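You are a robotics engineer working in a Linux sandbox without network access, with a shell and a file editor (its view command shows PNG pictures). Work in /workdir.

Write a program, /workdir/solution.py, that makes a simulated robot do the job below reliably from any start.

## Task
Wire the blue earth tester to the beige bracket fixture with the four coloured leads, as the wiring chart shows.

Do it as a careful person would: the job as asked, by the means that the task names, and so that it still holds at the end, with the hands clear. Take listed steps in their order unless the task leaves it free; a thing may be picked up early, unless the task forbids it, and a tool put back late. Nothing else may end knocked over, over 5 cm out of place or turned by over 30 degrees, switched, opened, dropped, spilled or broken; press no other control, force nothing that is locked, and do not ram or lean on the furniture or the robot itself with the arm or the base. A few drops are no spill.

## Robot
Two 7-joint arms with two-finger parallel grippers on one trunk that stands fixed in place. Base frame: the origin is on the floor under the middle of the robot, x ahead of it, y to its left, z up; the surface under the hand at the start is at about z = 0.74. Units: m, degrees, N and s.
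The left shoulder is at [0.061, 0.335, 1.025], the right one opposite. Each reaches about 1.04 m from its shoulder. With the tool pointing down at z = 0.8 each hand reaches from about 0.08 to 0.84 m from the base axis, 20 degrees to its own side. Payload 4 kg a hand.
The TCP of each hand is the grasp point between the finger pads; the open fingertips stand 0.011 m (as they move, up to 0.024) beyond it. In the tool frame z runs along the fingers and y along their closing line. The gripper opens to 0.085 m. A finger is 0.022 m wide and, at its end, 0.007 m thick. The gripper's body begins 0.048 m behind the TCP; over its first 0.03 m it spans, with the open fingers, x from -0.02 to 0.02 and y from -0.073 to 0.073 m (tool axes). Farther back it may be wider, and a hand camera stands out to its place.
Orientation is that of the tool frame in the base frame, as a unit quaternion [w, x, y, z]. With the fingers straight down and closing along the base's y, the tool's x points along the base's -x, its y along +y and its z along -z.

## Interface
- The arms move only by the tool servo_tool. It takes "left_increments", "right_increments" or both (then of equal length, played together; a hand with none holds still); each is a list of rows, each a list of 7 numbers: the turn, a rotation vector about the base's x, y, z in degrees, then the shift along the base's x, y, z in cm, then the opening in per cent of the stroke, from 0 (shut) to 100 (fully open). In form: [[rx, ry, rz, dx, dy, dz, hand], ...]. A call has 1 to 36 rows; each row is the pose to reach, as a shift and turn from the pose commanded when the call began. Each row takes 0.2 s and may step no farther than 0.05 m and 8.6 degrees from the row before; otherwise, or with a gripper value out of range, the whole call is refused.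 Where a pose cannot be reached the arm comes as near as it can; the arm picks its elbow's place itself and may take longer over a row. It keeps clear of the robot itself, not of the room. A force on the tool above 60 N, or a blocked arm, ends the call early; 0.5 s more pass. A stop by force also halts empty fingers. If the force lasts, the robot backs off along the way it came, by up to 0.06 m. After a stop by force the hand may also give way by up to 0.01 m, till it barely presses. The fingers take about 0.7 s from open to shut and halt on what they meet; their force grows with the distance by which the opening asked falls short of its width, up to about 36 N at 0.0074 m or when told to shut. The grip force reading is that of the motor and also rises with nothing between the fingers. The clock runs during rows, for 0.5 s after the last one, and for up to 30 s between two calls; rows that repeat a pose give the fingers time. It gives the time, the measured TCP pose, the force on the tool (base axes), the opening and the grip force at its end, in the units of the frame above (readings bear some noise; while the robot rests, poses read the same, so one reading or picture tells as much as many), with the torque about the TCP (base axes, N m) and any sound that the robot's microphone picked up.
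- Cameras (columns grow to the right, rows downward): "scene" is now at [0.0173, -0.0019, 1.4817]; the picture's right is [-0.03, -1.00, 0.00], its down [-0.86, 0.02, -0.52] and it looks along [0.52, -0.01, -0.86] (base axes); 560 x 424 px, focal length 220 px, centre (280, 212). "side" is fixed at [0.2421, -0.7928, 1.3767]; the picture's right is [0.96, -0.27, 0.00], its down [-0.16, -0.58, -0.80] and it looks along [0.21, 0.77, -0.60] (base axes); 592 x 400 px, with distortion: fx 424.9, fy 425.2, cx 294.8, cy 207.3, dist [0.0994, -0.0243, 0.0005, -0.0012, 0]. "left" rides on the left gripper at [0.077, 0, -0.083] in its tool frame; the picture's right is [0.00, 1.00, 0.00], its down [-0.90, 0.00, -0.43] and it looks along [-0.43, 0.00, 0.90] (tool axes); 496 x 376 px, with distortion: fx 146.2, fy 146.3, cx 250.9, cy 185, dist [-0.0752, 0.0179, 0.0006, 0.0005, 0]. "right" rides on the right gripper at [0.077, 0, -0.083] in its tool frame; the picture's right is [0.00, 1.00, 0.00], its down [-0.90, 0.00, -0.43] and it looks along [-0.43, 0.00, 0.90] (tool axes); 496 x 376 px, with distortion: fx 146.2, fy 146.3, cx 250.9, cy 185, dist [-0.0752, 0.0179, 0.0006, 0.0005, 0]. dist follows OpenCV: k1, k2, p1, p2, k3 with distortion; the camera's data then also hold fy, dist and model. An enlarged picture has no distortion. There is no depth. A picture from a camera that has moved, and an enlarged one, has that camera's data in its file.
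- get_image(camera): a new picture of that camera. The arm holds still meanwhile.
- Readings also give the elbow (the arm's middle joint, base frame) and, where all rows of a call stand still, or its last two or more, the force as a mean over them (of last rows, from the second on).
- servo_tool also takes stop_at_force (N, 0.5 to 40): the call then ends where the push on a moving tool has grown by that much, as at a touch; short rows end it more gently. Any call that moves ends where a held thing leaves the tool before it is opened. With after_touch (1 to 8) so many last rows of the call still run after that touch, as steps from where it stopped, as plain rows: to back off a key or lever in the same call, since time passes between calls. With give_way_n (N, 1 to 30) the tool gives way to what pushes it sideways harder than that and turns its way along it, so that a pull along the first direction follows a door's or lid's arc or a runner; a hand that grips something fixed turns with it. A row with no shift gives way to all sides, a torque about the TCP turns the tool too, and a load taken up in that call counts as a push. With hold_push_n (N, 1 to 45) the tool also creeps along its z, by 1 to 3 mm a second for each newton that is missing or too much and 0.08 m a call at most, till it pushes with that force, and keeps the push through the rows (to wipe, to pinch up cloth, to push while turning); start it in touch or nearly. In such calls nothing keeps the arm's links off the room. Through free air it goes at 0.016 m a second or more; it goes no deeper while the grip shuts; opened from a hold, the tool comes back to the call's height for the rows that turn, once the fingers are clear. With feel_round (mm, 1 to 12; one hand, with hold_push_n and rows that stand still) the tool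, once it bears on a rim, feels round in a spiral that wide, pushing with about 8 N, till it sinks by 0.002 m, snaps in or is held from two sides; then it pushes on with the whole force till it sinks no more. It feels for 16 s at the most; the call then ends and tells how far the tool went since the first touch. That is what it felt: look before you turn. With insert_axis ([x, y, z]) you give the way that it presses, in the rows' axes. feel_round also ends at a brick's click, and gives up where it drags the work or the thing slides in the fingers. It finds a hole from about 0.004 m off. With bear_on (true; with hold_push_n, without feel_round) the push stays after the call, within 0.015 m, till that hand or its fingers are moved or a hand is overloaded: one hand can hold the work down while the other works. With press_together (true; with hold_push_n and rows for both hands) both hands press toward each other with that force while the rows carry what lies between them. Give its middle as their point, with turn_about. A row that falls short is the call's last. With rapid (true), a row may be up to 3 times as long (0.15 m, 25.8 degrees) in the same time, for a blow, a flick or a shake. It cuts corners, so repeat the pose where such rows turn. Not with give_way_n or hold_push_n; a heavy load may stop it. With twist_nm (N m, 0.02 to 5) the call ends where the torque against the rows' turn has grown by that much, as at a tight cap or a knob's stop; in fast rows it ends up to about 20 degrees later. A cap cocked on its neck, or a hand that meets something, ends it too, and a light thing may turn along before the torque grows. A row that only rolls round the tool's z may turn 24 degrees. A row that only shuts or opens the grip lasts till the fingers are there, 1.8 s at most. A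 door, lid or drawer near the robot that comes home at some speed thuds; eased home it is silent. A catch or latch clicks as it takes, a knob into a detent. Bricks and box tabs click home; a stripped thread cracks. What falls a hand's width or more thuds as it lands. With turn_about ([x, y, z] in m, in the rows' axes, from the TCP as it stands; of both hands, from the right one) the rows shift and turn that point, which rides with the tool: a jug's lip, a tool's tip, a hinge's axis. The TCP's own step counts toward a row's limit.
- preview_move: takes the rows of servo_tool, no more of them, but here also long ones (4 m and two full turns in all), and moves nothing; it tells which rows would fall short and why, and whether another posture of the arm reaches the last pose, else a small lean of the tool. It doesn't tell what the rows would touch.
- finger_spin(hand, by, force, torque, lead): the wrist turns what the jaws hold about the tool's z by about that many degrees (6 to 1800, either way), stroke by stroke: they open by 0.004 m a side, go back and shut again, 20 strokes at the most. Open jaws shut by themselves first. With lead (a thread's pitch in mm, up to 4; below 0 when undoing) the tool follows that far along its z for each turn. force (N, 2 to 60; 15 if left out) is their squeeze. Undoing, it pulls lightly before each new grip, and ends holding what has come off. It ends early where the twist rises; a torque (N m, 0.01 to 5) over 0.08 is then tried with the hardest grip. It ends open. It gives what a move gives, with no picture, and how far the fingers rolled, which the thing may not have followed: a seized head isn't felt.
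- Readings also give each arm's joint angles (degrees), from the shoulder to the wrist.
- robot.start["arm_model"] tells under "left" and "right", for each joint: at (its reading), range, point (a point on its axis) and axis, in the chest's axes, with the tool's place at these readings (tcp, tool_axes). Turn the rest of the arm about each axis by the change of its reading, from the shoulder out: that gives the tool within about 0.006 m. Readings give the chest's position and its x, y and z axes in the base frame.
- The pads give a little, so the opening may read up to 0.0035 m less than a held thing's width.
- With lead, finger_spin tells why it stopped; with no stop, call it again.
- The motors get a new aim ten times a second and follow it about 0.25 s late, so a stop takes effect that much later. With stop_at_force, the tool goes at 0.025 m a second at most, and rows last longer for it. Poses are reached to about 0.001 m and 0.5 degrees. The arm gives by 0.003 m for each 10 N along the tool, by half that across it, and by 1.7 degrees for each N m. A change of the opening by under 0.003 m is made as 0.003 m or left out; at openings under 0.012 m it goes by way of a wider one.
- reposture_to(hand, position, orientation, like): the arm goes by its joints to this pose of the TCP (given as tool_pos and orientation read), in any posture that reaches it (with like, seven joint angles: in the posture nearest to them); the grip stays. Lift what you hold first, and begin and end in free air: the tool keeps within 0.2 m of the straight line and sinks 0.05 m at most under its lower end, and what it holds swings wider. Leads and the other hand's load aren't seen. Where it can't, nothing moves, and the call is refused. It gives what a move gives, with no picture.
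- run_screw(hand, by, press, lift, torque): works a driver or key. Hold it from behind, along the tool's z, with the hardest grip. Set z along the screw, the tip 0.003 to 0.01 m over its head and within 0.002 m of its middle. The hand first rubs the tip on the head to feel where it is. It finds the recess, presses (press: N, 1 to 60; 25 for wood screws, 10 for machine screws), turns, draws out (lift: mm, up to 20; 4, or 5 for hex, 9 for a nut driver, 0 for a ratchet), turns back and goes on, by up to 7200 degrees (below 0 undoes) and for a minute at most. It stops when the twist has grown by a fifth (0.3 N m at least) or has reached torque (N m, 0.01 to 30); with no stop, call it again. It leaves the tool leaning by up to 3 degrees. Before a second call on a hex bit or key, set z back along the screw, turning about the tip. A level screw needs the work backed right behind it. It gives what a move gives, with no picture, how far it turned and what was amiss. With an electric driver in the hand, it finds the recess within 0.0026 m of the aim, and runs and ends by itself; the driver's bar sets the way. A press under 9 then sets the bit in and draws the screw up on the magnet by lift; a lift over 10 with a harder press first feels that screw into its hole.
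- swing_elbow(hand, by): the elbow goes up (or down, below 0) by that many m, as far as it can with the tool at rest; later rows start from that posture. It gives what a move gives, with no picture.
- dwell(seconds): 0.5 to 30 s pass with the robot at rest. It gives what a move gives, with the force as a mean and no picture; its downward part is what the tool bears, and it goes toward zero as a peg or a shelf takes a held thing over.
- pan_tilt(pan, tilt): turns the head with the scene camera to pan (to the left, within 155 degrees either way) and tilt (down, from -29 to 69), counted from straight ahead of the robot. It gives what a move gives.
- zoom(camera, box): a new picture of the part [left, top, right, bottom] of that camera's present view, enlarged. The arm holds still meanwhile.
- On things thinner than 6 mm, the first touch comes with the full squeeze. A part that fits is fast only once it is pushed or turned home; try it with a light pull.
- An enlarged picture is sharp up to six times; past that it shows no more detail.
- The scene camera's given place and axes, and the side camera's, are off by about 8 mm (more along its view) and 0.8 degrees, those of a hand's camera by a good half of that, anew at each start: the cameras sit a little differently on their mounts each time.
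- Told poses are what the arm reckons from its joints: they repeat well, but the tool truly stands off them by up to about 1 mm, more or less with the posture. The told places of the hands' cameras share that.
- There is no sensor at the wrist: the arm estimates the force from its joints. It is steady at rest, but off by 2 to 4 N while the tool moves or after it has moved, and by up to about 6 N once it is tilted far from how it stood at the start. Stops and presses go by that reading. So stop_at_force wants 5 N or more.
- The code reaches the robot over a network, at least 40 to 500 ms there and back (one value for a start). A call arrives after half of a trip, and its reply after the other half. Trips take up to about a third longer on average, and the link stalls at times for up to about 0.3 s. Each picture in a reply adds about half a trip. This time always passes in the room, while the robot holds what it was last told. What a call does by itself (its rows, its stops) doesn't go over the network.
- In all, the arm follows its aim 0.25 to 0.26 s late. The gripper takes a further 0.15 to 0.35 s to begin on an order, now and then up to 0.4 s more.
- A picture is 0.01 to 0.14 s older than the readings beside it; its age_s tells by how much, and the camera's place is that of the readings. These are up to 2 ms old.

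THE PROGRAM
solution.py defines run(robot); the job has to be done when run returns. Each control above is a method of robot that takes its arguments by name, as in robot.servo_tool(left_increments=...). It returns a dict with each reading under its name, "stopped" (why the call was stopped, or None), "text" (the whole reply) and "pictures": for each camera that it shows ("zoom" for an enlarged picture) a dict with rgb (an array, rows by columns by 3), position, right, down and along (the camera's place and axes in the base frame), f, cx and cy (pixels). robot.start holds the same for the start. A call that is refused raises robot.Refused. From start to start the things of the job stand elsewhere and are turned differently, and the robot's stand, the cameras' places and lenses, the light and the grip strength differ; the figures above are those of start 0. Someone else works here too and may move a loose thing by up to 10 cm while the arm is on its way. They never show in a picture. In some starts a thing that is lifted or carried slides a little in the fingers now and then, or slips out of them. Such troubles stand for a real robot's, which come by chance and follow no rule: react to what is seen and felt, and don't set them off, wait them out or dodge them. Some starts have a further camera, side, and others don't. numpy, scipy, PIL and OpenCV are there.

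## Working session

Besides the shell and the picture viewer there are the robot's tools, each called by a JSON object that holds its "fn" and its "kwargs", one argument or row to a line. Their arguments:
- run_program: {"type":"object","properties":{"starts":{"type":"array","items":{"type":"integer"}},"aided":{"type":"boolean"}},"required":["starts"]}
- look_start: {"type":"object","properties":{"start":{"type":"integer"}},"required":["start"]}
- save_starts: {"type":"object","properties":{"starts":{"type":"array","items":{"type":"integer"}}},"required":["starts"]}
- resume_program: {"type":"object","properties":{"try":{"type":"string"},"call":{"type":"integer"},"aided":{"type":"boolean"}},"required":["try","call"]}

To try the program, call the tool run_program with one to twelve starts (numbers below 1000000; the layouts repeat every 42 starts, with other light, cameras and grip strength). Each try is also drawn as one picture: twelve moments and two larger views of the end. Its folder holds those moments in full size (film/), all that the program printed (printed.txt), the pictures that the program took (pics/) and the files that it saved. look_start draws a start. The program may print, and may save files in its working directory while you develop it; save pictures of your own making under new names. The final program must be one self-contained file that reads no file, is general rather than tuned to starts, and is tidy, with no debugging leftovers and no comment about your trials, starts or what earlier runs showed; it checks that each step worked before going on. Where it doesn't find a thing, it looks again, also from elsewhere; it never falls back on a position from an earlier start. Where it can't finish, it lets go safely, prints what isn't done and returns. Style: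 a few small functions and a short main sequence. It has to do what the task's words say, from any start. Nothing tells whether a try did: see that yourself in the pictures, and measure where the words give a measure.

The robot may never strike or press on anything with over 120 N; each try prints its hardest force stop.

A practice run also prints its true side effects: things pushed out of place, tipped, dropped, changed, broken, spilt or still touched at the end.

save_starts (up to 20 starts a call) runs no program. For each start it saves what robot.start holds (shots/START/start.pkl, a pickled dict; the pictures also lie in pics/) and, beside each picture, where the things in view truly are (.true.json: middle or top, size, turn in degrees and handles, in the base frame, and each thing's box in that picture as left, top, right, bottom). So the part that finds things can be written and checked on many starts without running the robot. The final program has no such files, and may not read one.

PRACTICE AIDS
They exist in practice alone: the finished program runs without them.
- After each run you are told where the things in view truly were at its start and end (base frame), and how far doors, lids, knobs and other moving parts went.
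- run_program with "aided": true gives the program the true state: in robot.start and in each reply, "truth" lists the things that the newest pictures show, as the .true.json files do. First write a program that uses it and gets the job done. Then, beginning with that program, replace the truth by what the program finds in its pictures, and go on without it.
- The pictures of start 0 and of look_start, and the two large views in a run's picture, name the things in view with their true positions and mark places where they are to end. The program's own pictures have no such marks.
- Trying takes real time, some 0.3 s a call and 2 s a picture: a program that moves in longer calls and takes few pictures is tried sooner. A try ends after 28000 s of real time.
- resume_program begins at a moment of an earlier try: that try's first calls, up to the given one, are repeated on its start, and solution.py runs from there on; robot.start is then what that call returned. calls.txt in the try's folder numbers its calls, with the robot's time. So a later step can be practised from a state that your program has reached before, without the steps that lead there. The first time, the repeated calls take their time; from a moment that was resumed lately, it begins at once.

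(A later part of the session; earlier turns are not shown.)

```bash
cd /workdir; cat p2.py
```

```text
# ---------------------------------------------------------------- the chart

def glyph(ink):
    """A character's shape, whatever its size."""
    left, top, width, height = cv2.boundingRect(ink)
    shape = cv2.resize(ink[top:top + height, left:left + width].astype(np.float32), (20, 20), interpolation=cv2.INTER_AREA)
    shape = cv2.GaussianBlur(shape, (0, 0), 1.2).ravel()
    return unit(shape - shape.mean())


def ringed_glyph(chart, place, radius):
    """The character inside the ring of this radius near this place."""
    patch = lookup(chart, grid(place, X[:2], Y[:2], 1.7 * radius, 1.7 * radius, radius / 30))
    distance = np.linalg.norm(grid(0, X, Y, 34, 34, 1), axis=-1)
    ring = (np.abs(distance - 30) > 2.5).astype(np.float32)
    scores = cv2.matchTemplate(patch, ring, cv2.TM_CCOEFF_NORMED, mask=(np.abs(distance - 29) < 6).astype(np.uint8))
    left, top = cv2.minMaxLoc(scores)[3]
    inside = patch[top:top + 69, left:left + 69]
    return glyph(((inside < np.mean(np.percentile(inside[distance < 25], [5, 95]))) & (distance < 25)).astype(np.uint8))


def name_glyphs(shapes, characters):
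    """Deals the characters out to the shapes that they look most like."""
    printed = [[glyph(cv2.putText(np.zeros((100, 100), np.uint8), character, (15, 80), font, 2.6, 1, 9)) for character in characters]
               for font in (cv2.FONT_HERSHEY_DUPLEX, cv2.FONT_HERSHEY_COMPLEX)]
    scores = (np.array(printed) @ np.array(shapes).T).max(axis=0).T
    order = linear_sum_assignment(-scores)[1]
    if scores[range(len(order)), order].min() < 0.55:
        raise Trouble("the chart can't be read")
    return [characters[k] for k in order]


def read_chart(view, points):
    """Which socket of each box each lead goes to. A row is a ringed letter, a coloured bar and a ringed digit."""
    chart = view.sample(points)
    chart = balanced(chart, np.median(chart, axis=(0, 1)))
    shapes = {"tester": [], "fixture": []}
    for colour in HUES:
        bar = largest_blob(colour_mask(chart, colour))
        middle, length = bar.mean(axis=0), np.ptp(bar[:, 0])
        for name, side in (("tester", -1), ("fixture", 1)):
            shapes[name].append(ringed_glyph(chart.mean(axis=2), middle + length * np.array([0.675 * side, -0.025]), 0.097 * length))
    return {(colour, name): label for name in shapes
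            for colour, label in zip(HUES, name_glyphs(shapes[name], SOCKET_LABELS[name]))}


# ---------------------------------------------------------------- plugs and leads

PIN, BARREL, PLUG_LENGTH = 0.016, 0.03, 0.04        # lengths, each from the barrel's front
FLANGE = 0.0065                                     # radius of the barrel's two ends
PLUG_Z = TABLE_Z + FLANGE                           # of a lying plug's axis
FLANKS = [(0.001, FLANGE), (0.003, FLANGE), (0.005, FLANGE), (0.011, 0.0058), (0.016, 0.0058), (0.021, 0.0058),
          (0.027, FLANGE), (0.028, FLANGE), (0.029, FLANGE), (0.034, 0.0035), (0.0365, 0.0032), (0.039, 0.0029)]


@dataclass
class Plug:
    colour: str
    front: np.ndarray       # where the pin leaves the barrel
    axis: np.ndarray        # the way that the pin points
    seen: bool = True       # else it is only guessed from where its cable vanishes

    def at(self, behind):
        return self.front - np.multiply.outer(behind, self.axis)

    def moved(self, turn, shift):
        return Plug(self.colour, turn @ self.front + shift, turn @ self.axis)

    @property
    def bounds(self):
        """Corners of a block that holds the barrel and the boot."""
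        return grid(self.at(np.array([0, PLUG_LENGTH]))[:, None, None], np.cross(Z, self.axis), Z, 0.008, 0.008, 0.008).reshape(-1, 3)

    def outline(self, eye, held):
        """Points of the outline as seen from eye, but for what fingers hide, and the way outward at each."""
        ray = unit(self.at(BARREL / 2) - eye)
        across = unit(np.cross(ray, self.axis))
        foremost = np.cross(across, self.axis) * np.sign(ray @ self.axis)
        marks = [(behind, radius, side * across) for behind, radius in FLANKS[6 * held:] for side in (-1, 1)]
        marks += [(0, FLANGE, np.cos(angle) * foremost + np.sin(angle) * across) for angle in np.linspace(-0.85, 0.85, 11)]
        marks += [(BARREL, FLANGE - 0.0003, side * np.sin(angle) * across - np.cos(angle) * foremost)
                  for angle in (0.85, 1.0, 1.15) for side in (-1, 1)]
        points = np.array([self.at(behind) + radius * spoke for behind, radius, spoke in marks])
        outward = np.array([np.cross(np.cross(self.axis, spoke), ray) for _, _, spoke in marks])
        return points, unit(outward * np.sign(((points - self.at(BARREL / 2)) * outward).sum(axis=1, keepdims=True)))


def strength(rgb, colour):
    """How strongly each pixel has this colour."""
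    red, green, blue = cv2.split(rgb.astype(np.float32))
    return {"red": red - (green + blue) / 2, "yellow": (red + green) / 2 - blue,
            "green": green - (red + blue) / 2, "blue": blue - (red + green) / 2}[colour]


def fit_plug(view, guess, spread, held=False):
    """Fits a plug's outline to the colour edges in a view; gives the plug and the share of its outline that fits.

    spread tells how far the guess may be off: along, across and over its axis (m), in pitch and in yaw (degrees).
    """
    image = cv2.GaussianBlur(strength(view.picture["rgb"], guess.colour), (0, 0), 1.2)
    points, outward = guess.outline(view.origin, held)
    pivot, across = guess.at(BARREL / 2), unit(np.cross(Z, guess.axis))
    frame = np.stack([guess.axis, across, np.cross(guess.axis, across)], axis=1)
    scale = view.picture["f"] / np.linalg.norm(pivot - view.origin)

    def motion(values):
        turn = Rotation.from_rotvec(frame[:, 1:] @ (values * spread)[3:], degrees=True).as_matrix()
        return turn, pivot - turn @ pivot + frame @ (values * spread)[:3]

    def placed(values):
        turn, shift = motion(values)
        return points @ turn.T + shift

    def gaps(values):
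        return ((view.pixels(placed(values)) - edges) * normals).sum(axis=1) / scale

    values = np.zeros(5)
    for reach in (0.005, 0.004, 0.002, 0.001):
        steps = np.arange(-reach, reach, 0.00005)
        lines = view.pixels(placed(values)[:, None] + steps[:, None] * outward[:, None])
        falls = -np.gradient(lookup(image, lines), axis=1)
        best = range(len(lines)), (falls * (1 - 0.5 * (steps / reach) ** 2)).argmax(axis=1)
        edges, normals, weights = lines[best], unit(lines[:, -1] - lines[:, 0]), np.clip(falls[best] / 2, 0, 1)
        values = least_squares(lambda values: np.r_[weights * gaps(values) / (0.15 * reach), values], values, loss="cauchy").x
    return guess.moved(*motion(values)), float(np.mean(weights * (np.abs(gaps(values)) < 0.0004)))


class TopView:
    """Where each colour lies on the bench, as seen from straight above."""
    STEP = 0.0015

    def __init__(self, views, middle, half_depth, half_width, solids):
        self.points = grid(np.append(middle[:2], TABLE_Z + 0.005), X, Y, half_depth, half_width, self.STEP)
        self.masks = {colour: np.zeros(self.points.shape[:2], np.float32) for colour in HUES}
        for view in views:
            rgb = view.sample(self.points)
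            open_bench = (rgb.min(axis=2) > 0).astype(np.uint8)
            for corners in solids:
                shadow = view.origin + (corners - view.origin) * (view.origin[2] - self.points[0, 0, 2]) / np.maximum(view.origin[2] - corners[:, 2:], 0.01)
                cv2.fillConvexPoly(open_bench, cv2.convexHull(self.cells(shadow).round().astype(np.int32)), 0)
            rgb = balanced(rgb, np.median(rgb[open_bench > 0], axis=0))
            for colour, mask in self.masks.items():
                tint = strength(rgb, colour) * colour_mask(rgb, colour) * open_bench
                mask[tint > 0.4 * np.sort(tint, axis=None)[-60] + 1] = 1
        self.rooms = {colour: self.STEP * cv2.distanceTransform((sum(self.masks.values()) == mask).astype(np.uint8), cv2.DIST_L2, 5)
                      for colour, mask in self.masks.items()}

    def cells(self, points):
        return (points - self.points[0, 0])[..., :2] / self.STEP

    def room(self, colour, points):
        """The least distance from these points to a lead of another colour."""
        cells = self.cells(points).clip(0, np.array(self.points.shape[1::-1]) - 1)
        return float(lookup(self.rooms[colour], cells[None]).min())

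    def plugs(self, colour):
        """The plugs of this colour: a barrel with a boot behind it and nothing of its colour before or beside it."""
        offsets = grid(0, X, Y, 0.033, 0.033, self.STEP)
        yaws, scores = np.arange(0, 360, 10), []
        for yaw in yaws:
            behind, aside = BARREL / 2 - offsets @ heading(yaw), np.abs(offsets @ heading(yaw + 90))
            barrel = (behind > 0) & (behind < BARREL) & (aside < 0.0065)
            boot = (behind > BARREL) & (behind < PLUG_LENGTH + 0.004) & (aside < 0.003)
            around = (behind > -0.012) & (behind < BARREL) & (aside < 0.014) & ((behind < -0.002) | (aside > 0.009))
            pattern = 0.8 * barrel / barrel.sum() + 0.2 * boot / boot.sum() - 0.7 * around / around.sum()
            scores.append(cv2.filter2D(self.masks[colour], -1, pattern, borderType=cv2.BORDER_CONSTANT))
        best, found = np.max(scores, axis=0), []
        while best.max() > 0.66 and len(found) < 2:
            row, column = np.unravel_index(best.argmax(), best.shape)
            axis = heading(yaws[np.argmax([score[row, column] for score in scores])])
            found.append(Plug(colour, np.append(self.points[row, column, :2], PLUG_Z) + BARREL / 2 * axis, axis))
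            best[np.linalg.norm(self.points - found[-1].at(0.025), axis=-1) < 0.032] = 0
        return found

    def trace(self, colour, start, yaw):
        """Follows a cable from start for as long as it is seen; gives points 1 cm apart."""
        mask, path = cv2.GaussianBlur(self.masks[colour], (0, 0), 1.3), [start]
        turns, ahead = np.arange(-48, 49, 4), np.arange(0.004, 0.033, 0.002)
        while len(path) < 70:
            ways = np.array([heading(yaw + turn) for turn in turns])
            seen = lookup(mask, self.cells(path[-1] + ways[:, None] * ahead[:, None]))
            support = np.average(seen, axis=1, weights=np.exp(-ahead / 0.012)) * np.cos(np.radians(turns))
            if support.max() < 0.04:
                break
            yaw += turns[support.argmax()]
            path.append(path[-1] + 0.01 * heading(yaw))
```

```bash
cd /workdir; cat p3.py
```

```text
# ---------------------------------------------------------------- the robot

HAND_CAMERA = np.array([0.077, 0.0, -0.083])                                        # in tool axes
HAND_CAMERA_AXES = np.array([[0, 1, 0], [-0.902, 0, -0.431], [-0.431, 0, 0.902]]).T
HAND_BLOCKS = [((-0.011, 0.011), 0.02, (-0.02, 0.024)), ((-0.02, 0.02), 0.045, (-0.045, -0.02)),    # x range, half y, z range
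               ((-0.02, 0.02), 0.066, (-0.095, -0.045)), ((-0.056, 0.105), 0.045, (-0.17, -0.085))]
HAND_SHAPE = np.array([(x, y, z) for xs, half, zs in HAND_BLOCKS
                       for x in np.linspace(*xs, 7) for y in np.linspace(-half, half, 9) for z in np.linspace(*zs, 3)])
WRIST, FINGERTIP, STROKE = 0.31, 0.024, 0.085       # behind the TCP, beyond the TCP, widest opening
TRAVEL_Z = 0.96                                     # the TCP's height from which the hand clears the boxes


class Camera:
    def __init__(self, robot, name):
        self.robot, self.name = robot, name
        self.lens = robot.start["pictures"][name]
        self.fix = np.zeros(6)

    def whole(self):
        self.lens = self.robot.get_image(camera=self.name)["pictures"][self.name]
        return View(self.lens, self.fix)

    def zoom(self, points):
        """An enlarged view that takes in all these points."""
        size = np.array(self.lens["rgb"].shape[1::-1], float)
        pixels = View(self.lens, self.fix).pixels(np.reshape(points, (-1, 3)))
        half = size * np.clip((np.ptp(pixels, axis=0) / size).max(), 1 / 6, 0.99) / 2
        middle = np.clip((pixels.min(axis=0) + pixels.max(axis=0)) / 2, half, size - half)
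        box = np.r_[middle - half, middle + half].round(1).tolist()
        return View(self.robot.zoom(camera=self.name, box=box)["pictures"]["zoom"], self.fix)


class Hand:
    def __init__(self, robot, name):
        self.robot, self.name = robot, name
        self.side = 1 if name == "left" else -1
        self.shoulder = np.array([0.06, 0.333 * self.side, 1.025])
        self.camera = Camera(robot, name)
        self.reading = robot.start
        self.opening = STROKE
        self.parked = False

    @property
    def position(self):
        return np.array(self.reading[self.name + "_tool_pos"])

    @property
    def axes(self):
        return Rotation.from_quat(np.roll(self.reading[self.name + "_orientation"], -1)).as_matrix()

    @property
    def width(self):
        return self.reading[self.name + "_width"]

    @property
    def force(self):
        return np.array(self.reading[self.name + "_ft_force"])

    def look(self, points):
        right, down, along = (self.axes @ HAND_CAMERA_AXES).T
        self.camera.lens = dict(self.camera.lens, position=self.position + self.axes @ HAND_CAMERA,
                                right=right, down=down, along=along)
        return self.camera.zoom(points)

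    def rows(self, shift, turn, count):
        percent = 100 * self.opening / STROKE
        return [[*(turn * k / count).tolist(), *(100 * shift * k / count).tolist(), percent] for k in range(1, count + 1)]

    def step(self, shift, turn=np.zeros(3), pace=0.03, settle=0, **options):
        """Shifts and turns the tool; tells whether something stopped it."""
        count = int(np.clip(np.ceil(max(np.linalg.norm(shift) / pace, np.linalg.norm(turn) / 7)), 1, 36 - settle))
        rows = self.rows(shift, turn, count)
        goal = self.position + shift  # DEBUG
        self.parked = False
        self.reading = self.robot.servo_tool(**{self.name + "_increments": rows + rows[-1:] * settle}, **options)
        if self.reading["stopped"] and "as was asked" not in self.reading["stopped"]: log("      stop:", self.reading["stopped"][:200])  # DEBUG
        if not self.reading["stopped"] and "stop_at_force" not in options and np.linalg.norm(self.position - goal) > 0.003: log("      SHORT", goal.round(3), self.position, self.reading[self.name + "_joint angles"])  # DEBUG
        return self.reading["stopped"] is not None

    def turn_to(self, axes):
        return Rotation.from_matrix(axes @ self.axes.T).as_rotvec(degrees=True)

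    def go(self, position, axes=None, **options):
        turn = np.zeros(3) if axes is None else self.turn_to(axes)
        return self.step(position - self.position, turn, **options)

    def grip(self, opening):
        self.opening = opening
        self.step(np.zeros(3))

    def stretch(self, position, axes):
        return np.linalg.norm(position - WRIST * axes[:, 2] - self.shoulder)

    def outward(self, axes):
        """How far the hand is turned from straight ahead toward its own side."""
        return (self.side * yaw_of(-axes[:, 0]) + 90) % 360 - 90

    def wrist_angle(self, position, axes):
        """The last joint's angle at this pose if the elbow stands upright."""
        return 180 + self.side * yaw_of(position - self.shoulder) - self.outward(axes)

    def reaches(self, position, axes):
        return 0.26 < self.stretch(position, axes) < 0.715 and -150 < self.wrist_angle(position, axes) < 185

    def travel(self, position, axes):
        """Goes by way of free air to a pose, in a posture from which the hand can turn to face the boxes."""
        if self.position[2] < TRAVEL_Z - 0.01:
            self.go(np.append(self.position[:2], TRAVEL_Z))
        above = np.append(position[:2], max(position[2], TRAVEL_Z))
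        like = [-self.side * yaw_of(above - self.shoulder), 25, 0, 95, 0, 60, min(self.wrist_angle(above, axes), 170)]
        self.reading = self.robot.reposture_to(hand=self.name, position=above.tolist(), like=like,
                                               orientation=np.roll(Rotation.from_matrix(axes).as_quat(), 1).tolist())
        self.parked = False
        if position[2] < TRAVEL_Z:
            self.go(position, axes)

    def park(self):
        """Takes the hand out of the scene camera's way."""
        if not self.parked:
            self.travel(np.array([0.23, 0.70 * self.side, 1.08]), attitude(100 * self.side))
            self.parked = True


# ---------------------------------------------------------------- getting to know the bench

def fit_camera(sightings, box=None, spread=(0.004, 0.007)):
    """The camera's fix (and the box's pose, if one is given) that best explains sightings of sockets."""
    def placed(values):
        return Box(box.name, box.middle + values[6:9], box.yaw + np.degrees(values[9]))

    def misfit(values):
        errors = [values[:3] / spread[0], values[3:6] / spread[1]]
        if box:
            errors.append([(placed(values).middle[2] - SOCKET_Z) / 0.0005])
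        for view, target, pixel in sightings:
            point = placed(values).sockets[target] if box else target
            errors.append((View(view.picture, values[:6]).pixels(point) - pixel) / view.picture["f"] / 0.0015)
        return np.concatenate(errors)

    fit = least_squares(misfit, np.zeros(10 if box else 6), x_scale=0.001, loss="soft_l1", f_scale=2)
    return fit.x[:6], box and placed(fit.x)


def measure_box(hand, box):
    """Looks at a box's sockets from several sides, which fixes both them and the hand camera's mount."""
    sightings = []
    for yaw, tilt, back, up in ((0, 25, 0.07, 0.11), (30, 10, 0.10, 0.10), (0, 0, 0.09, 0.10), (-20, 10, 0.10, 0.10), (0, 20, 0.09, 0.06)):
        yaw = box.yaw + hand.side * yaw
        pose = box.middle - back * heading(yaw) + up * Z, attitude(yaw, tilt)
        hand.travel(*pose) if hand.parked else hand.go(*pose)
        view = hand.look(box.middle + np.outer([-0.135, 0.135], box.rightward))
        if not sightings:
            box = find_socket_row(view, box, 0.04)
        found = [(view, k, find_socket(view, box, socket, 0.016)) for k, socket in enumerate(box.sockets)]
        sightings += [sighting for sighting in found if sighting[2] is not None]
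    log('   sightings', len(sightings))  # DEBUG
    if len(sightings) < 10:
        raise Trouble(f"too few of the {box.name}'s sockets were seen")
    hand.camera.fix, box = fit_camera(sightings, box)
    return box


def find_boxes(scene, hands):
    scene.fix = np.zeros(6)
    whole = scene.whole()
    grey = np.median(whole.sample(grid(np.array([0.47, 0, TABLE_Z]), Y, X, 0.3, 0.05, 0.01)), axis=(0, 1))
    tester = tester_guess(whole, grey)
    view = scene.zoom(tester.middle + np.outer([0.15, -0.55], Y))
    tester = find_socket_row(view, tester, 0.04)
    fixture = find_socket_row(view, Box("fixture", tester.middle - 0.37 * Y), 0.1)
    boxes, sightings = {}, []
    for rough in (tester, fixture):
        box = boxes[rough.name] = measure_box(hands[rough.name], rough)
        hands[rough.name].park()
        found = [(view, socket, find_socket(view, rough, guess, 0.008)) for socket, guess in zip(box.sockets, rough.sockets)]
        sightings += [sighting for sighting in found if sighting[2] is not None]
    scene.fix = fit_camera(sightings, spread=(0.007, 0.012))[0]
    return boxes
```

```bash
cd /workdir; cat p4.py; cat summ.py
```

```text
class Bench:
    """What is known of the job: the boxes, the chart and the plugs that are home."""

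    def __init__(self, robot):
        self.robot = robot
        self.scene = Camera(robot, "scene")
        self.hands = {"tester": Hand(robot, "left"), "fixture": Hand(robot, "right")}
        self.boxes, self.chart, self.seated = {}, {}, set()
        self.shunned = []       # places where a grasp has failed since the leads last moved

    def get_to_know(self, pan, tilt):
        self.park()
        self.robot.pan_tilt(pan=pan, tilt=tilt)
        self.boxes = find_boxes(self.scene, self.hands)
        board = grid(self.middle + 0.2 * X + 0.18 * Z, -Y, -Z, 0.16, 0.085, 0.001)
        self.chart = read_chart(self.scene.zoom(board), board)

    def park(self):
        for hand in self.hands.values():
            hand.park()

    @property
    def middle(self):
        return np.mean([box.middle for box in self.boxes.values()], axis=0)

    def home(self, colour, name):
        """A lead's plug as it sits in its socket of that box."""
        return Plug(colour, self.boxes[name].socket(self.chart[colour, name]), self.boxes[name].inward)

    @property
    def solids(self):
        return [box.corners for box in self.boxes.values()] + [self.home(*end).bounds for end in self.seated]

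    def survey(self, also_by_hand=False):
        """The leads as the head sees them, and if asked as the hands see them from above."""
        middle = np.append(self.middle[:2] + [(BOX_DEPTH - BENCH_FRONT) / 2, 0], TABLE_Z)
        depth, half = (BOX_DEPTH + BENCH_FRONT) / 2 + 0.01, BENCH_HALF_WIDTH / 2
        views = []
        self.park()
        for hand in self.hands.values():
            area = grid(middle + hand.side * (half - 0.02) * Y, X, Y, depth, half + 0.02, 0.01)
            views.append(self.scene.zoom(area))
            if also_by_hand:
                hand.travel(np.array([min(middle[0], 0.55), middle[1] + hand.side * half, 1.05]), attitude(30 * hand.side))
                views.append(hand.look(area))
                hand.park()
        return TopView(views, middle, depth, BENCH_HALF_WIDTH, self.solids)

    def clearance(self, position, axes):
        """From the hand at this pose to the boxes."""
        return min(box.distance(position + HAND_SHAPE @ axes.T).min() for box in self.boxes.values())

    def can_grasp(self, hand, top, colour, position, axes, margin=0.0):
        """Whether the hand gets there, clear of the boxes and the plugs in them, with no other lead under its fingers."""
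        prints = grid(position + FINGERTIP * axes[:, 2], axes[:, 0], axes[:, 1], 0.01, 0.016, 0.005).reshape(-1, 3)
        taboo = [(self.home(*end).at(0.035), 0.05 + margin) for end in self.seated] + [(spot, 0.025) for spot in self.shunned]
        return (hand.reaches(position, axes) and hand.reaches(np.append(position[:2], TRAVEL_Z), axes)
                and top.room(colour, prints) > 0.004 + margin and self.clearance(position, axes) > 0.005 + margin
                and all(np.linalg.norm((spot - position)[:2]) > radius for spot, radius in taboo))

    def can_connect(self, hand, top, plug, margin=0.0):
        position, axes = grasp_pose(plug)
        return plug.seen and -40 < hand.outward(axes) < 165 and self.can_grasp(hand, top, plug.colour, position, axes, margin)


# ---------------------------------------------------------------- taking and carrying

TILT = 10               # the hand leans back from the boxes by this much
GRASP_BEHIND, GRASP_DEPTH = 0.017, 0.02         # the pads' middle from the barrel's front; the plug's axis from the TCP
OPEN, HOVER, LIFT = 0.022, 0.035, 0.065
CARRY_FORCE = 12


def grasp_pose(plug):
    axes = attitude(yaw_of(plug.axis), TILT)
    return plug.at(GRASP_BEHIND) - GRASP_DEPTH * axes[:, 2], axes


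@contextmanager
def hovering(bench, hand, position, axes):
    """Looks at what lies under a planned grasp now. If the grasp then fails, its place is shunned."""
    try:
        hand.grip(OPEN)
        hand.travel(position + HOVER * Z, axes)
        spot = position + FINGERTIP * axes[:, 2]
        view = hand.look(grid(spot, axes[:, 0], axes[:, 1], 0.04, 0.04, 0.04))
        yield view, TopView([view], spot, 0.06, 0.06, bench.solids)
    except (Trouble, bench.robot.Refused):
        bench.shunned.append(position)
        raise
    bench.shunned.clear()


def close_on(hand, least, most):
    hand.grip(0)
    log("      width", hand.width, hand.reading[hand.name + "_gripper_force"])  # DEBUG
    if not least < hand.width < most:
        raise Trouble(f"the fingers shut to {hand.width * 1000:.1f} mm")


def take_plug(bench, hand, plug):
    """Takes a lying plug by its barrel; gives the plug in tool axes."""
    with hovering(bench, hand, *grasp_pose(plug)) as (view, top):
        found = top.plugs(plug.colour)
        if not found:
            raise Trouble(f"the {plug.colour} plug isn't where it was seen")
        log("      scene-hand", ((found[0].front - plug.front) * 1000).round(1), round(yaw_of(found[0].axis) - yaw_of(plug.axis)))  # DEBUG
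        plug, share = fit_plug(view, found[0], np.array([0.004, 0.004, 0.0015, 4, 8]))
        log("      fit", plug.front.round(4), plug.axis.round(3), round(share, 2))  # DEBUG
        if share < 0.5 or not bench.can_connect(hand, top, plug):
            raise Trouble(f"the {plug.colour} plug doesn't lie free")
        position, axes = grasp_pose(plug)
        position[2] += PLUG_Z - plug.at(GRASP_BEHIND)[2]
        hand.go(position + 0.015 * Z, axes, settle=1)
        if hand.go(position, axes, pace=0.003, stop_at_force=8) and hand.position[2] > position[2] + 0.0015:
            raise Trouble("the fingers met something on their way down")
        close_on(hand, 0.0105, 0.0145)
    return plug.moved(hand.axes.T, -hand.axes.T @ hand.position)


def carry(hand, *poses):
    width = hand.width
    for position, axes in poses:
        if hand.go(position, axes, stop_at_force=CARRY_FORCE) or hand.width < 0.6 * width:
            raise Trouble("the lead caught on something or slipped out")


def set_down(hand, position, axes):
    """Lays what the hand holds down at this pose, or on what is in the way there."""
    if hand.width > 0.0015:
        hand.go(np.append(position[:2], max(hand.position[2], position[2] + LIFT)), axes, stop_at_force=CARRY_FORCE)
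        hand.step((position[2] - hand.position[2]) * Z, pace=0.004, stop_at_force=6)
    let_go(hand)


def let_go(hand):
    hand.grip(OPEN)
    hand.step(-HOVER * hand.axes[:, 2])


# ---------------------------------------------------------------- plugging in

STAND_OFF = 0.012       # of the pin's tip from the face while it is aimed
SEARCH = [(0, 0), (0, 0.0012), (0, -0.0012), (0.0012, 0), (-0.0012, 0)]     # across and up, where the pin is tried


def plugging_axes(hand, home):
    """The hand's attitude at a socket, rolled toward its shoulder as far as its reach asks for."""
    for roll in range(0, 41, 5):
        axes = attitude(yaw_of(home.axis), TILT, roll * np.sign(home.front[1] - hand.shoulder[1]))
        if hand.stretch(home.front - GRASP_DEPTH * axes[:, 2], axes) < 0.715:
            break
    return axes


def pose_for(held, tip, home, axes):
    """The tool pose near axes that has the held plug's tip there, in line with the socket."""
    axes = Rotation.from_rotvec(np.cross(axes @ held.axis, home.axis)).as_matrix() @ axes
    return tip - axes @ held.at(-PIN), axes


def tip_of(hand, held):
    return hand.position + hand.axes @ held.at(-PIN)


def look_at_held(hand, held):
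    """Finds how the plug sits in the fingers now."""
    guess = held.moved(hand.axes, hand.position)
    view = hand.look(guess.at(np.array([-PIN - 0.025, PLUG_LENGTH + 0.006])))
    plug, share = fit_plug(view, guess, np.array([0.003, 0.002, 0.002, 6, 3]), held=True)
    held = plug.moved(hand.axes.T, -hand.axes.T @ hand.position)
    log("      held", (held.front * 1000).round(1), np.degrees(held.axis[1:]).round(1), round(share, 2), hand.width)  # DEBUG
    if share < 0.55:
        raise Trouble(f"the {held.colour} plug has shifted in the fingers")
    return view, held


def aim(bench, hand, held, box, home, axes):
    """Finds the socket's mouth as the held pin has to take it: its bearing by sight, its distance by a touch on its rim."""
    hand.go(*pose_for(held, home.front - STAND_OFF * home.axis, home, axes), settle=2)
    view, held = look_at_held(hand, held)
    if bench.clearance(*pose_for(held, home.at(-PIN), home, axes)) < 0.001:
        raise Trouble(f"the {held.colour} plug sits too deep in the fingers")
    pixel = find_socket(view, box, home.front, 0.003, radius=0.005)
    mouth = home.front if pixel is None else view.on_plane(pixel, home.front, home.axis)
    hand.go(*pose_for(held, mouth + 0.005 * Z - 0.005 * home.axis, home, axes), settle=1)
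    if not hand.step(0.016 * home.axis, pace=0.0007, stop_at_force=5):
        raise Trouble("the pin didn't meet the box")
    ray = mouth - view.origin
    beyond = (tip_of(hand, held) - mouth) @ home.axis
    log("      socket", None if pixel is None else ((mouth - home.front) * 1000).round(1), "touch", round(beyond * 1000, 1), hand.reading[hand.name + "_ft_force"])  # DEBUG
    hand.step(-0.003 * home.axis)
    return held, mouth + ray * beyond / (ray @ home.axis)


def push_home(hand, held, mouth, home):
    """Pushes step by step, yielding to side loads, and eases off again; tells whether the plug snapped in."""
    def depth():
        return (tip_of(hand, held) - mouth) @ home.axis

    unloaded = hand.force
    hand.step((0.011 - depth()) * home.axis, pace=0.001, stop_at_force=8)
    aimed = hand.position
    for _ in range(24):
        load = hand.force - unloaded
        push = -load @ home.axis
        log("      push", ((tip_of(hand, held) - mouth) * 1000).round(1), load.round(0), "snap" in hand.reading["text"])  # DEBUG
        if "snap" in hand.reading["text"] or push > (14 if depth() < 0.003 else 46) or depth() > PIN + 0.004:
            break
        shift = 0.002 * home.axis + 0.0002 * (load + push * home.axis)
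        aimed = hand.position if hand.step(shift, pace=0.0012, settle=1) else aimed + shift
    snapped = "snap" in hand.reading["text"]
    hand.step(hand.position - aimed, pace=0.003)
    log("      eased", ((tip_of(hand, held) - mouth) * 1000).round(1), (hand.force - unloaded).round(0), "snap" in hand.reading["text"])  # DEBUG
    return snapped


def insert(bench, hand, held, box, home, axes):
    for across, up in SEARCH:
        held, mouth = aim(bench, hand, held, box, home, axes)
        hand.go(*pose_for(held, mouth + across * box.rightward + up * Z - 0.002 * home.axis, home, axes), settle=3)
        if push_home(hand, held, mouth, home):
            return
        hand.step((home.front - tip_of(hand, held)) @ home.axis * home.axis - 0.006 * home.axis, pace=0.003)
    raise Trouble(f"the {held.colour} plug didn't go in")


def is_home(hand, home):
    """Whether the hand's camera shows the plug in its socket, with its barrel against the face."""
    plug, share = fit_plug(hand.look(home.bounds), home, np.array([0.004, 0.002, 0.001, 2, 2]))
    log("      home?", ((plug.front - home.front) * 1000).round(1), np.degrees(plug.axis[1:]).round(1), round(share, 2))  # DEBUG
    return share > 0.45 and np.linalg.norm(plug.front - home.front) < 0.003


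def connect(bench, plug, name):
    hand, box, home = bench.hands[name], bench.boxes[name], bench.home(plug.colour, name)
    held = take_plug(bench, hand, plug)
    start, axes = (hand.position, hand.axes), plugging_axes(hand, home)
    lifted = start[0] + LIFT * Z
    drawn_back = lifted - max(0, 0.09 - (box.middle - lifted) @ box.inward) * box.inward
    before, above = (pose_for(held, home.front - back * home.axis + 0.028 * Z, home, axes) for back in (0.055, STAND_OFF))
    try:
        carry(hand, (lifted, None), (drawn_back, None), before)
        held = look_at_held(hand, held)[1]
        carry(hand, above)
        insert(bench, hand, held, box, home, axes)
    except Trouble:
        if hand.width > 0.0015 and box.distance(hand.position) < 0.06:
            hand.step(0.03 * (Z - box.inward), stop_at_force=CARRY_FORCE)
        set_down(hand, *start)
        raise
    let_go(hand)
    bench.seated.add((plug.colour, name))
    is_home(hand, home)  # DEBUG


# ---------------------------------------------------------------- laying an end where it can be taken

def cable_pose(point, yaw):
    return np.append(point[:2], TABLE_Z + FINGERTIP + 0.0005), attitude(yaw)


def outcomes(plug, grasp, near):
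    """Moves of a cable grasp, each with where the plug goes: as one with the fingers if it is near them, else in tow."""
    for shift in grid(0, X, Y, 0.21, 0.21, 0.03).reshape(-1, 3):
        before, after = (plug.front - grasp) * [1, 1, 0], (plug.front - grasp - shift) * [1, 1, 0]
        if near and np.linalg.norm(shift) > 0.04:
            for angle in range(-160, 161, 20):
                turn = Rotation.from_euler("z", angle, degrees=True).as_matrix()
                yield shift, angle, plug.moved(turn, grasp + shift - turn @ grasp)
        elif not near and np.linalg.norm(after) > np.linalg.norm(before) + 0.04:
            yield shift, 0, Plug(plug.colour, plug.front - after + unit(after) * (np.linalg.norm(before) + 0.02), unit(after))


def better_place(bench, top, plug, owner, hand, start, near, slack):
    """Where to take a cable grasp so that the plug comes to lie free and within its own hand's reach."""
    def cost(outcome):
        shift, angle, laid = outcome
        room, ahead = top.room(plug.colour, laid.at(np.linspace(-0.01, 0.06, 8))), (bench.middle - laid.front) @ X
        return (np.linalg.norm(shift) + 0.001 * abs(angle) + 5 * max(0, 0.045 - room) + 4 * max(0, 0.12 - ahead)
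                + 0.005 * max(0, abs(owner.outward(attitude(yaw_of(laid.axis))) - 80) - 40) + np.random.uniform(0, 0.03))

    anchors = [bench.home(*end).at(PLUG_LENGTH) for end in bench.seated if end[0] == plug.colour]
    for shift, angle, laid in sorted(outcomes(plug, start[0], near), key=cost):
        position, axes = start[0] + shift, attitude(yaw_of(-start[1][:, 0]) + angle)
        way = [(start[0] + part * shift + LIFT * Z, attitude(yaw_of(-start[1][:, 0]) + part * angle)) for part in np.arange(0.1, 1, 0.1)]
        if (min(position[0], laid.at(PLUG_LENGTH)[0], laid.front[0]) > bench.middle[0] - BENCH_FRONT + 0.05
                and all(np.linalg.norm(position - anchor) < max(slack, np.linalg.norm(start[0] - anchor)) for anchor in anchors)
                and bench.can_grasp(hand, top, plug.colour, position, axes) and (not near or bench.can_connect(owner, top, laid, 0.008))
                and all(bench.clearance(*pose) > 0.005 and hand.reaches(*pose) for pose in way)):
            return position, axes
    return None


def plan_laying(bench, top, plug, name):
    """A hand, a grasp on the cable as near the plug as there is room, and the place to take it to; or None."""
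    path, owner = top.trace(plug.colour, plug.at(PLUG_LENGTH), yaw_of(-plug.axis)), bench.hands[name]
    for k in range(2, len(path) - 10):
        yaw = yaw_of(path[k - 1] - path[k + 1])
        grasps = [(hand, cable_pose(path[k], yaw + flip)) for hand in bench.hands.values() for flip in (0, 180)]
        for hand, start in sorted(grasps, key=lambda grasp: abs(grasp[0].wrist_angle(*grasp[1]) - 90)):
            if bench.can_grasp(hand, top, plug.colour, *start, margin=0.003):
                end = better_place(bench, top, plug, owner, hand, start, k < 7, 0.01 * (len(path) - k) - 0.06)
                if end:
                    log("      lay", hand.name, k, start[0].round(3), round(yaw_of(-start[1][:, 0])), end[0].round(3), round(yaw_of(-end[1][:, 0])))  # DEBUG
                    return hand, start, end
    return None


def take_cable(bench, hand, colour, position, axes):
    with hovering(bench, hand, position, axes) as (_, top):
        offsets = (top.points[top.masks[colour] > 0] - position) @ axes
        beside = offsets[(np.abs(offsets[:, 0]) < 0.008) & (np.abs(offsets[:, 1]) < 0.02), 1]
        if len(beside) < 10:
            raise Trouble(f"the {colour} cable isn't where it was seen")
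        position = position + np.median(beside) * axes[:, 1]
        if not bench.can_grasp(hand, top, colour, position, axes):
            raise Trouble(f"the {colour} cable doesn't lie free")
        hand.go(position + 0.012 * Z, axes, settle=1)
        hand.step(-0.016 * Z, pace=0.0015, stop_at_force=5)
        hand.step(0.001 * Z)
        close_on(hand, 0.002, 0.0055)


def lay_free(bench, colour, hand, start, end):
    take_cable(bench, hand, colour, *start)
    try:
        carry(hand, (hand.position + LIFT * Z, None), (end[0] + LIFT * Z, end[1]))
    finally:
        set_down(hand, np.append(hand.position[:2], end[0][2] + 0.003), hand.axes)


# ---------------------------------------------------------------- the job

def loose_ends(bench, top):
    """The plugs that are not home yet, each with the name of the box that it goes to."""
    ends = []
    for colour in HUES:
        names = [name for name in bench.boxes if (colour, name) not in bench.seated]
        plugs = top.plugs(colour)[:len(names)]
        known = plugs + [bench.home(*end) for end in bench.seated if end[0] == colour]
        if names and len(known) == 1:
            path = top.trace(colour, known[0].at(PLUG_LENGTH), yaw_of(-known[0].axis))
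            if len(path) > 12:
                axis = unit(path[-2] - path[-5])
                plugs.append(Plug(colour, np.append(path[-2, :2], PLUG_Z) + PLUG_LENGTH * axis, axis, seen=False))
        if len(plugs) == len(names):
            ends += zip(sorted(plugs, key=lambda plug: -plug.front[1]), names)
    return ends


def in_order(bench, top, ends, tries):
    """A begun lead comes first, then the one nearest the boxes. Its ends are freed before either is plugged in,
    and it is begun from the end that pulls the other along."""
    def rank(end):
        plug, name = end
        lead = [other.front for other, _ in ends if other.colour == plug.colour]
        pull = sum(np.linalg.norm(front - bench.home(plug.colour, name).front) for front in lead if front is not plug.front)
        return tries[plug.colour, name] // 4, len(lead), -np.mean(lead, axis=0)[0], bench.can_connect(bench.hands[name], top, plug), -pull
    return sorted(ends, key=rank)


def advance(bench, tries):
    """Looks over the bench and does the next thing: plugs an end in, or lays it where it can be taken."""
    top = bench.survey()
    ends = loose_ends(bench, top)
    if sum(plug.seen for plug, _ in ends) < len(bench.chart) - len(bench.seated):
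        top = bench.survey(also_by_hand=True)
        ends = loose_ends(bench, top)
    for plug, name in in_order(bench, top, ends, tries):
        tries[plug.colour, name] += 1
        log("==", round(max(h.reading["t"] for h in bench.hands.values())), plug.colour, name, tries[plug.colour, name], plug.front.round(3), round(yaw_of(plug.axis)), plug.seen, len(ends))  # DEBUG
        if bench.can_connect(bench.hands[name], top, plug):
            return connect(bench, plug, name)
        if plan := plan_laying(bench, top, plug, name):
            return lay_free(bench, plug.colour, *plan)
        log("      NOPLAN")  # DEBUG
    bench.shunned.clear()
    raise Trouble("no loose end can be taken")


def inspect(bench):
    """Looks at every plug that should be home, and strikes off those that aren't."""
    for name, hand in bench.hands.items():
        for colour in sorted(HUES, key=lambda colour: bench.chart[colour, name]):
            home = bench.home(colour, name)
            axes = plugging_axes(hand, home)
            pose = home.at(GRASP_BEHIND) - (GRASP_DEPTH + HOVER) * axes[:, 2], axes
            hand.travel(*pose) if hand.parked else hand.go(*pose)
            if not is_home(hand, home):
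                bench.seated.discard((colour, name))
        hand.park()


def attempt(bench, action, *arguments):
    """Does one step; if it fails, tells why and frees the hands."""
    try:
        action(*arguments)
    except (Trouble, bench.robot.Refused) as trouble:
        print("Trying again:", trouble)
        log("   TROUBLE", trouble)  # DEBUG
        for hand in bench.hands.values():
            if hand.opening == 0:
                let_go(hand)


def run(robot):
    bench, tries = Bench(robot), Counter()
    for pan, tilt in ((0, 52), (-12, 46), (12, 58)):
        if not bench.chart:
            attempt(bench, bench.get_to_know, pan, tilt)
    log(bench.boxes, bench.chart, [hand.camera.fix.round(4) for hand in bench.hands.values()])  # DEBUG
    for _ in range(40):
        if len(bench.seated) < len(bench.chart):
            attempt(bench, advance, bench, tries)
            if len(bench.seated) == len(bench.chart):
                attempt(bench, inspect, bench)
    attempt(bench, bench.park)
    bench.chart and bench.survey()  # DEBUG
    undone = [f"{colour} to {label}" for (colour, name), label in bench.chart.items() if (colour, name) not in bench.seated]
    print("Not done: the boxes or the chart weren't made out." if not bench.chart else
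          "Not done: " + ", ".join(undone) if undone else "All four leads are wired as the chart shows.")
import sys,glob,re
import numpy as np
full='-v' in sys.argv; args=[a for a in sys.argv[1:] if a!='-v']
for d in sorted(glob.glob('runs/%s_*'%args[0]),key=lambda d:int(d.split('start')[1])):
    if len(args)>1 and d.split('start')[1] not in args[1:]: continue
    try: T=open(d+'/log.txt').read()
    except: continue
    num=lambda l:[float(x) for x in re.findall(r'-?\d+\.?\d*',l)]
    P=np.array([num(l)[:6] for l in T.split('\n') if l.strip().startswith('push')]+[[0]*6])
    print('###',d[5:],'rows',re.findall(r'row \w+ ([\d.]+)',T),'sight',re.findall(r'sightings (\d+)',T),'aims',T.count('socket '),'lays',T.count('lay '),'maxF',-P[:,3].min(),'side',np.abs(P[:,4:6]).max(),'maxdepth',P[:,0].max())
    for b in re.split(r'\n(?===)',T):
        if any(k in b for k in ('TROUBLE','SHORT','stop:','NOPLAN')) or b.count('socket ')>1 or (full and 'lay ' in b):
            keep=('==','TROUBLE','SHORT','stop:','lay ','NOPLAN')+(('held','socket','eased','fit','width') if full else ())
            print('  ',' | '.join(re.sub(r'\s+',' ',l.strip())[:130] for l in b.split('\n') if any(k in l for k in keep))[:700])
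```

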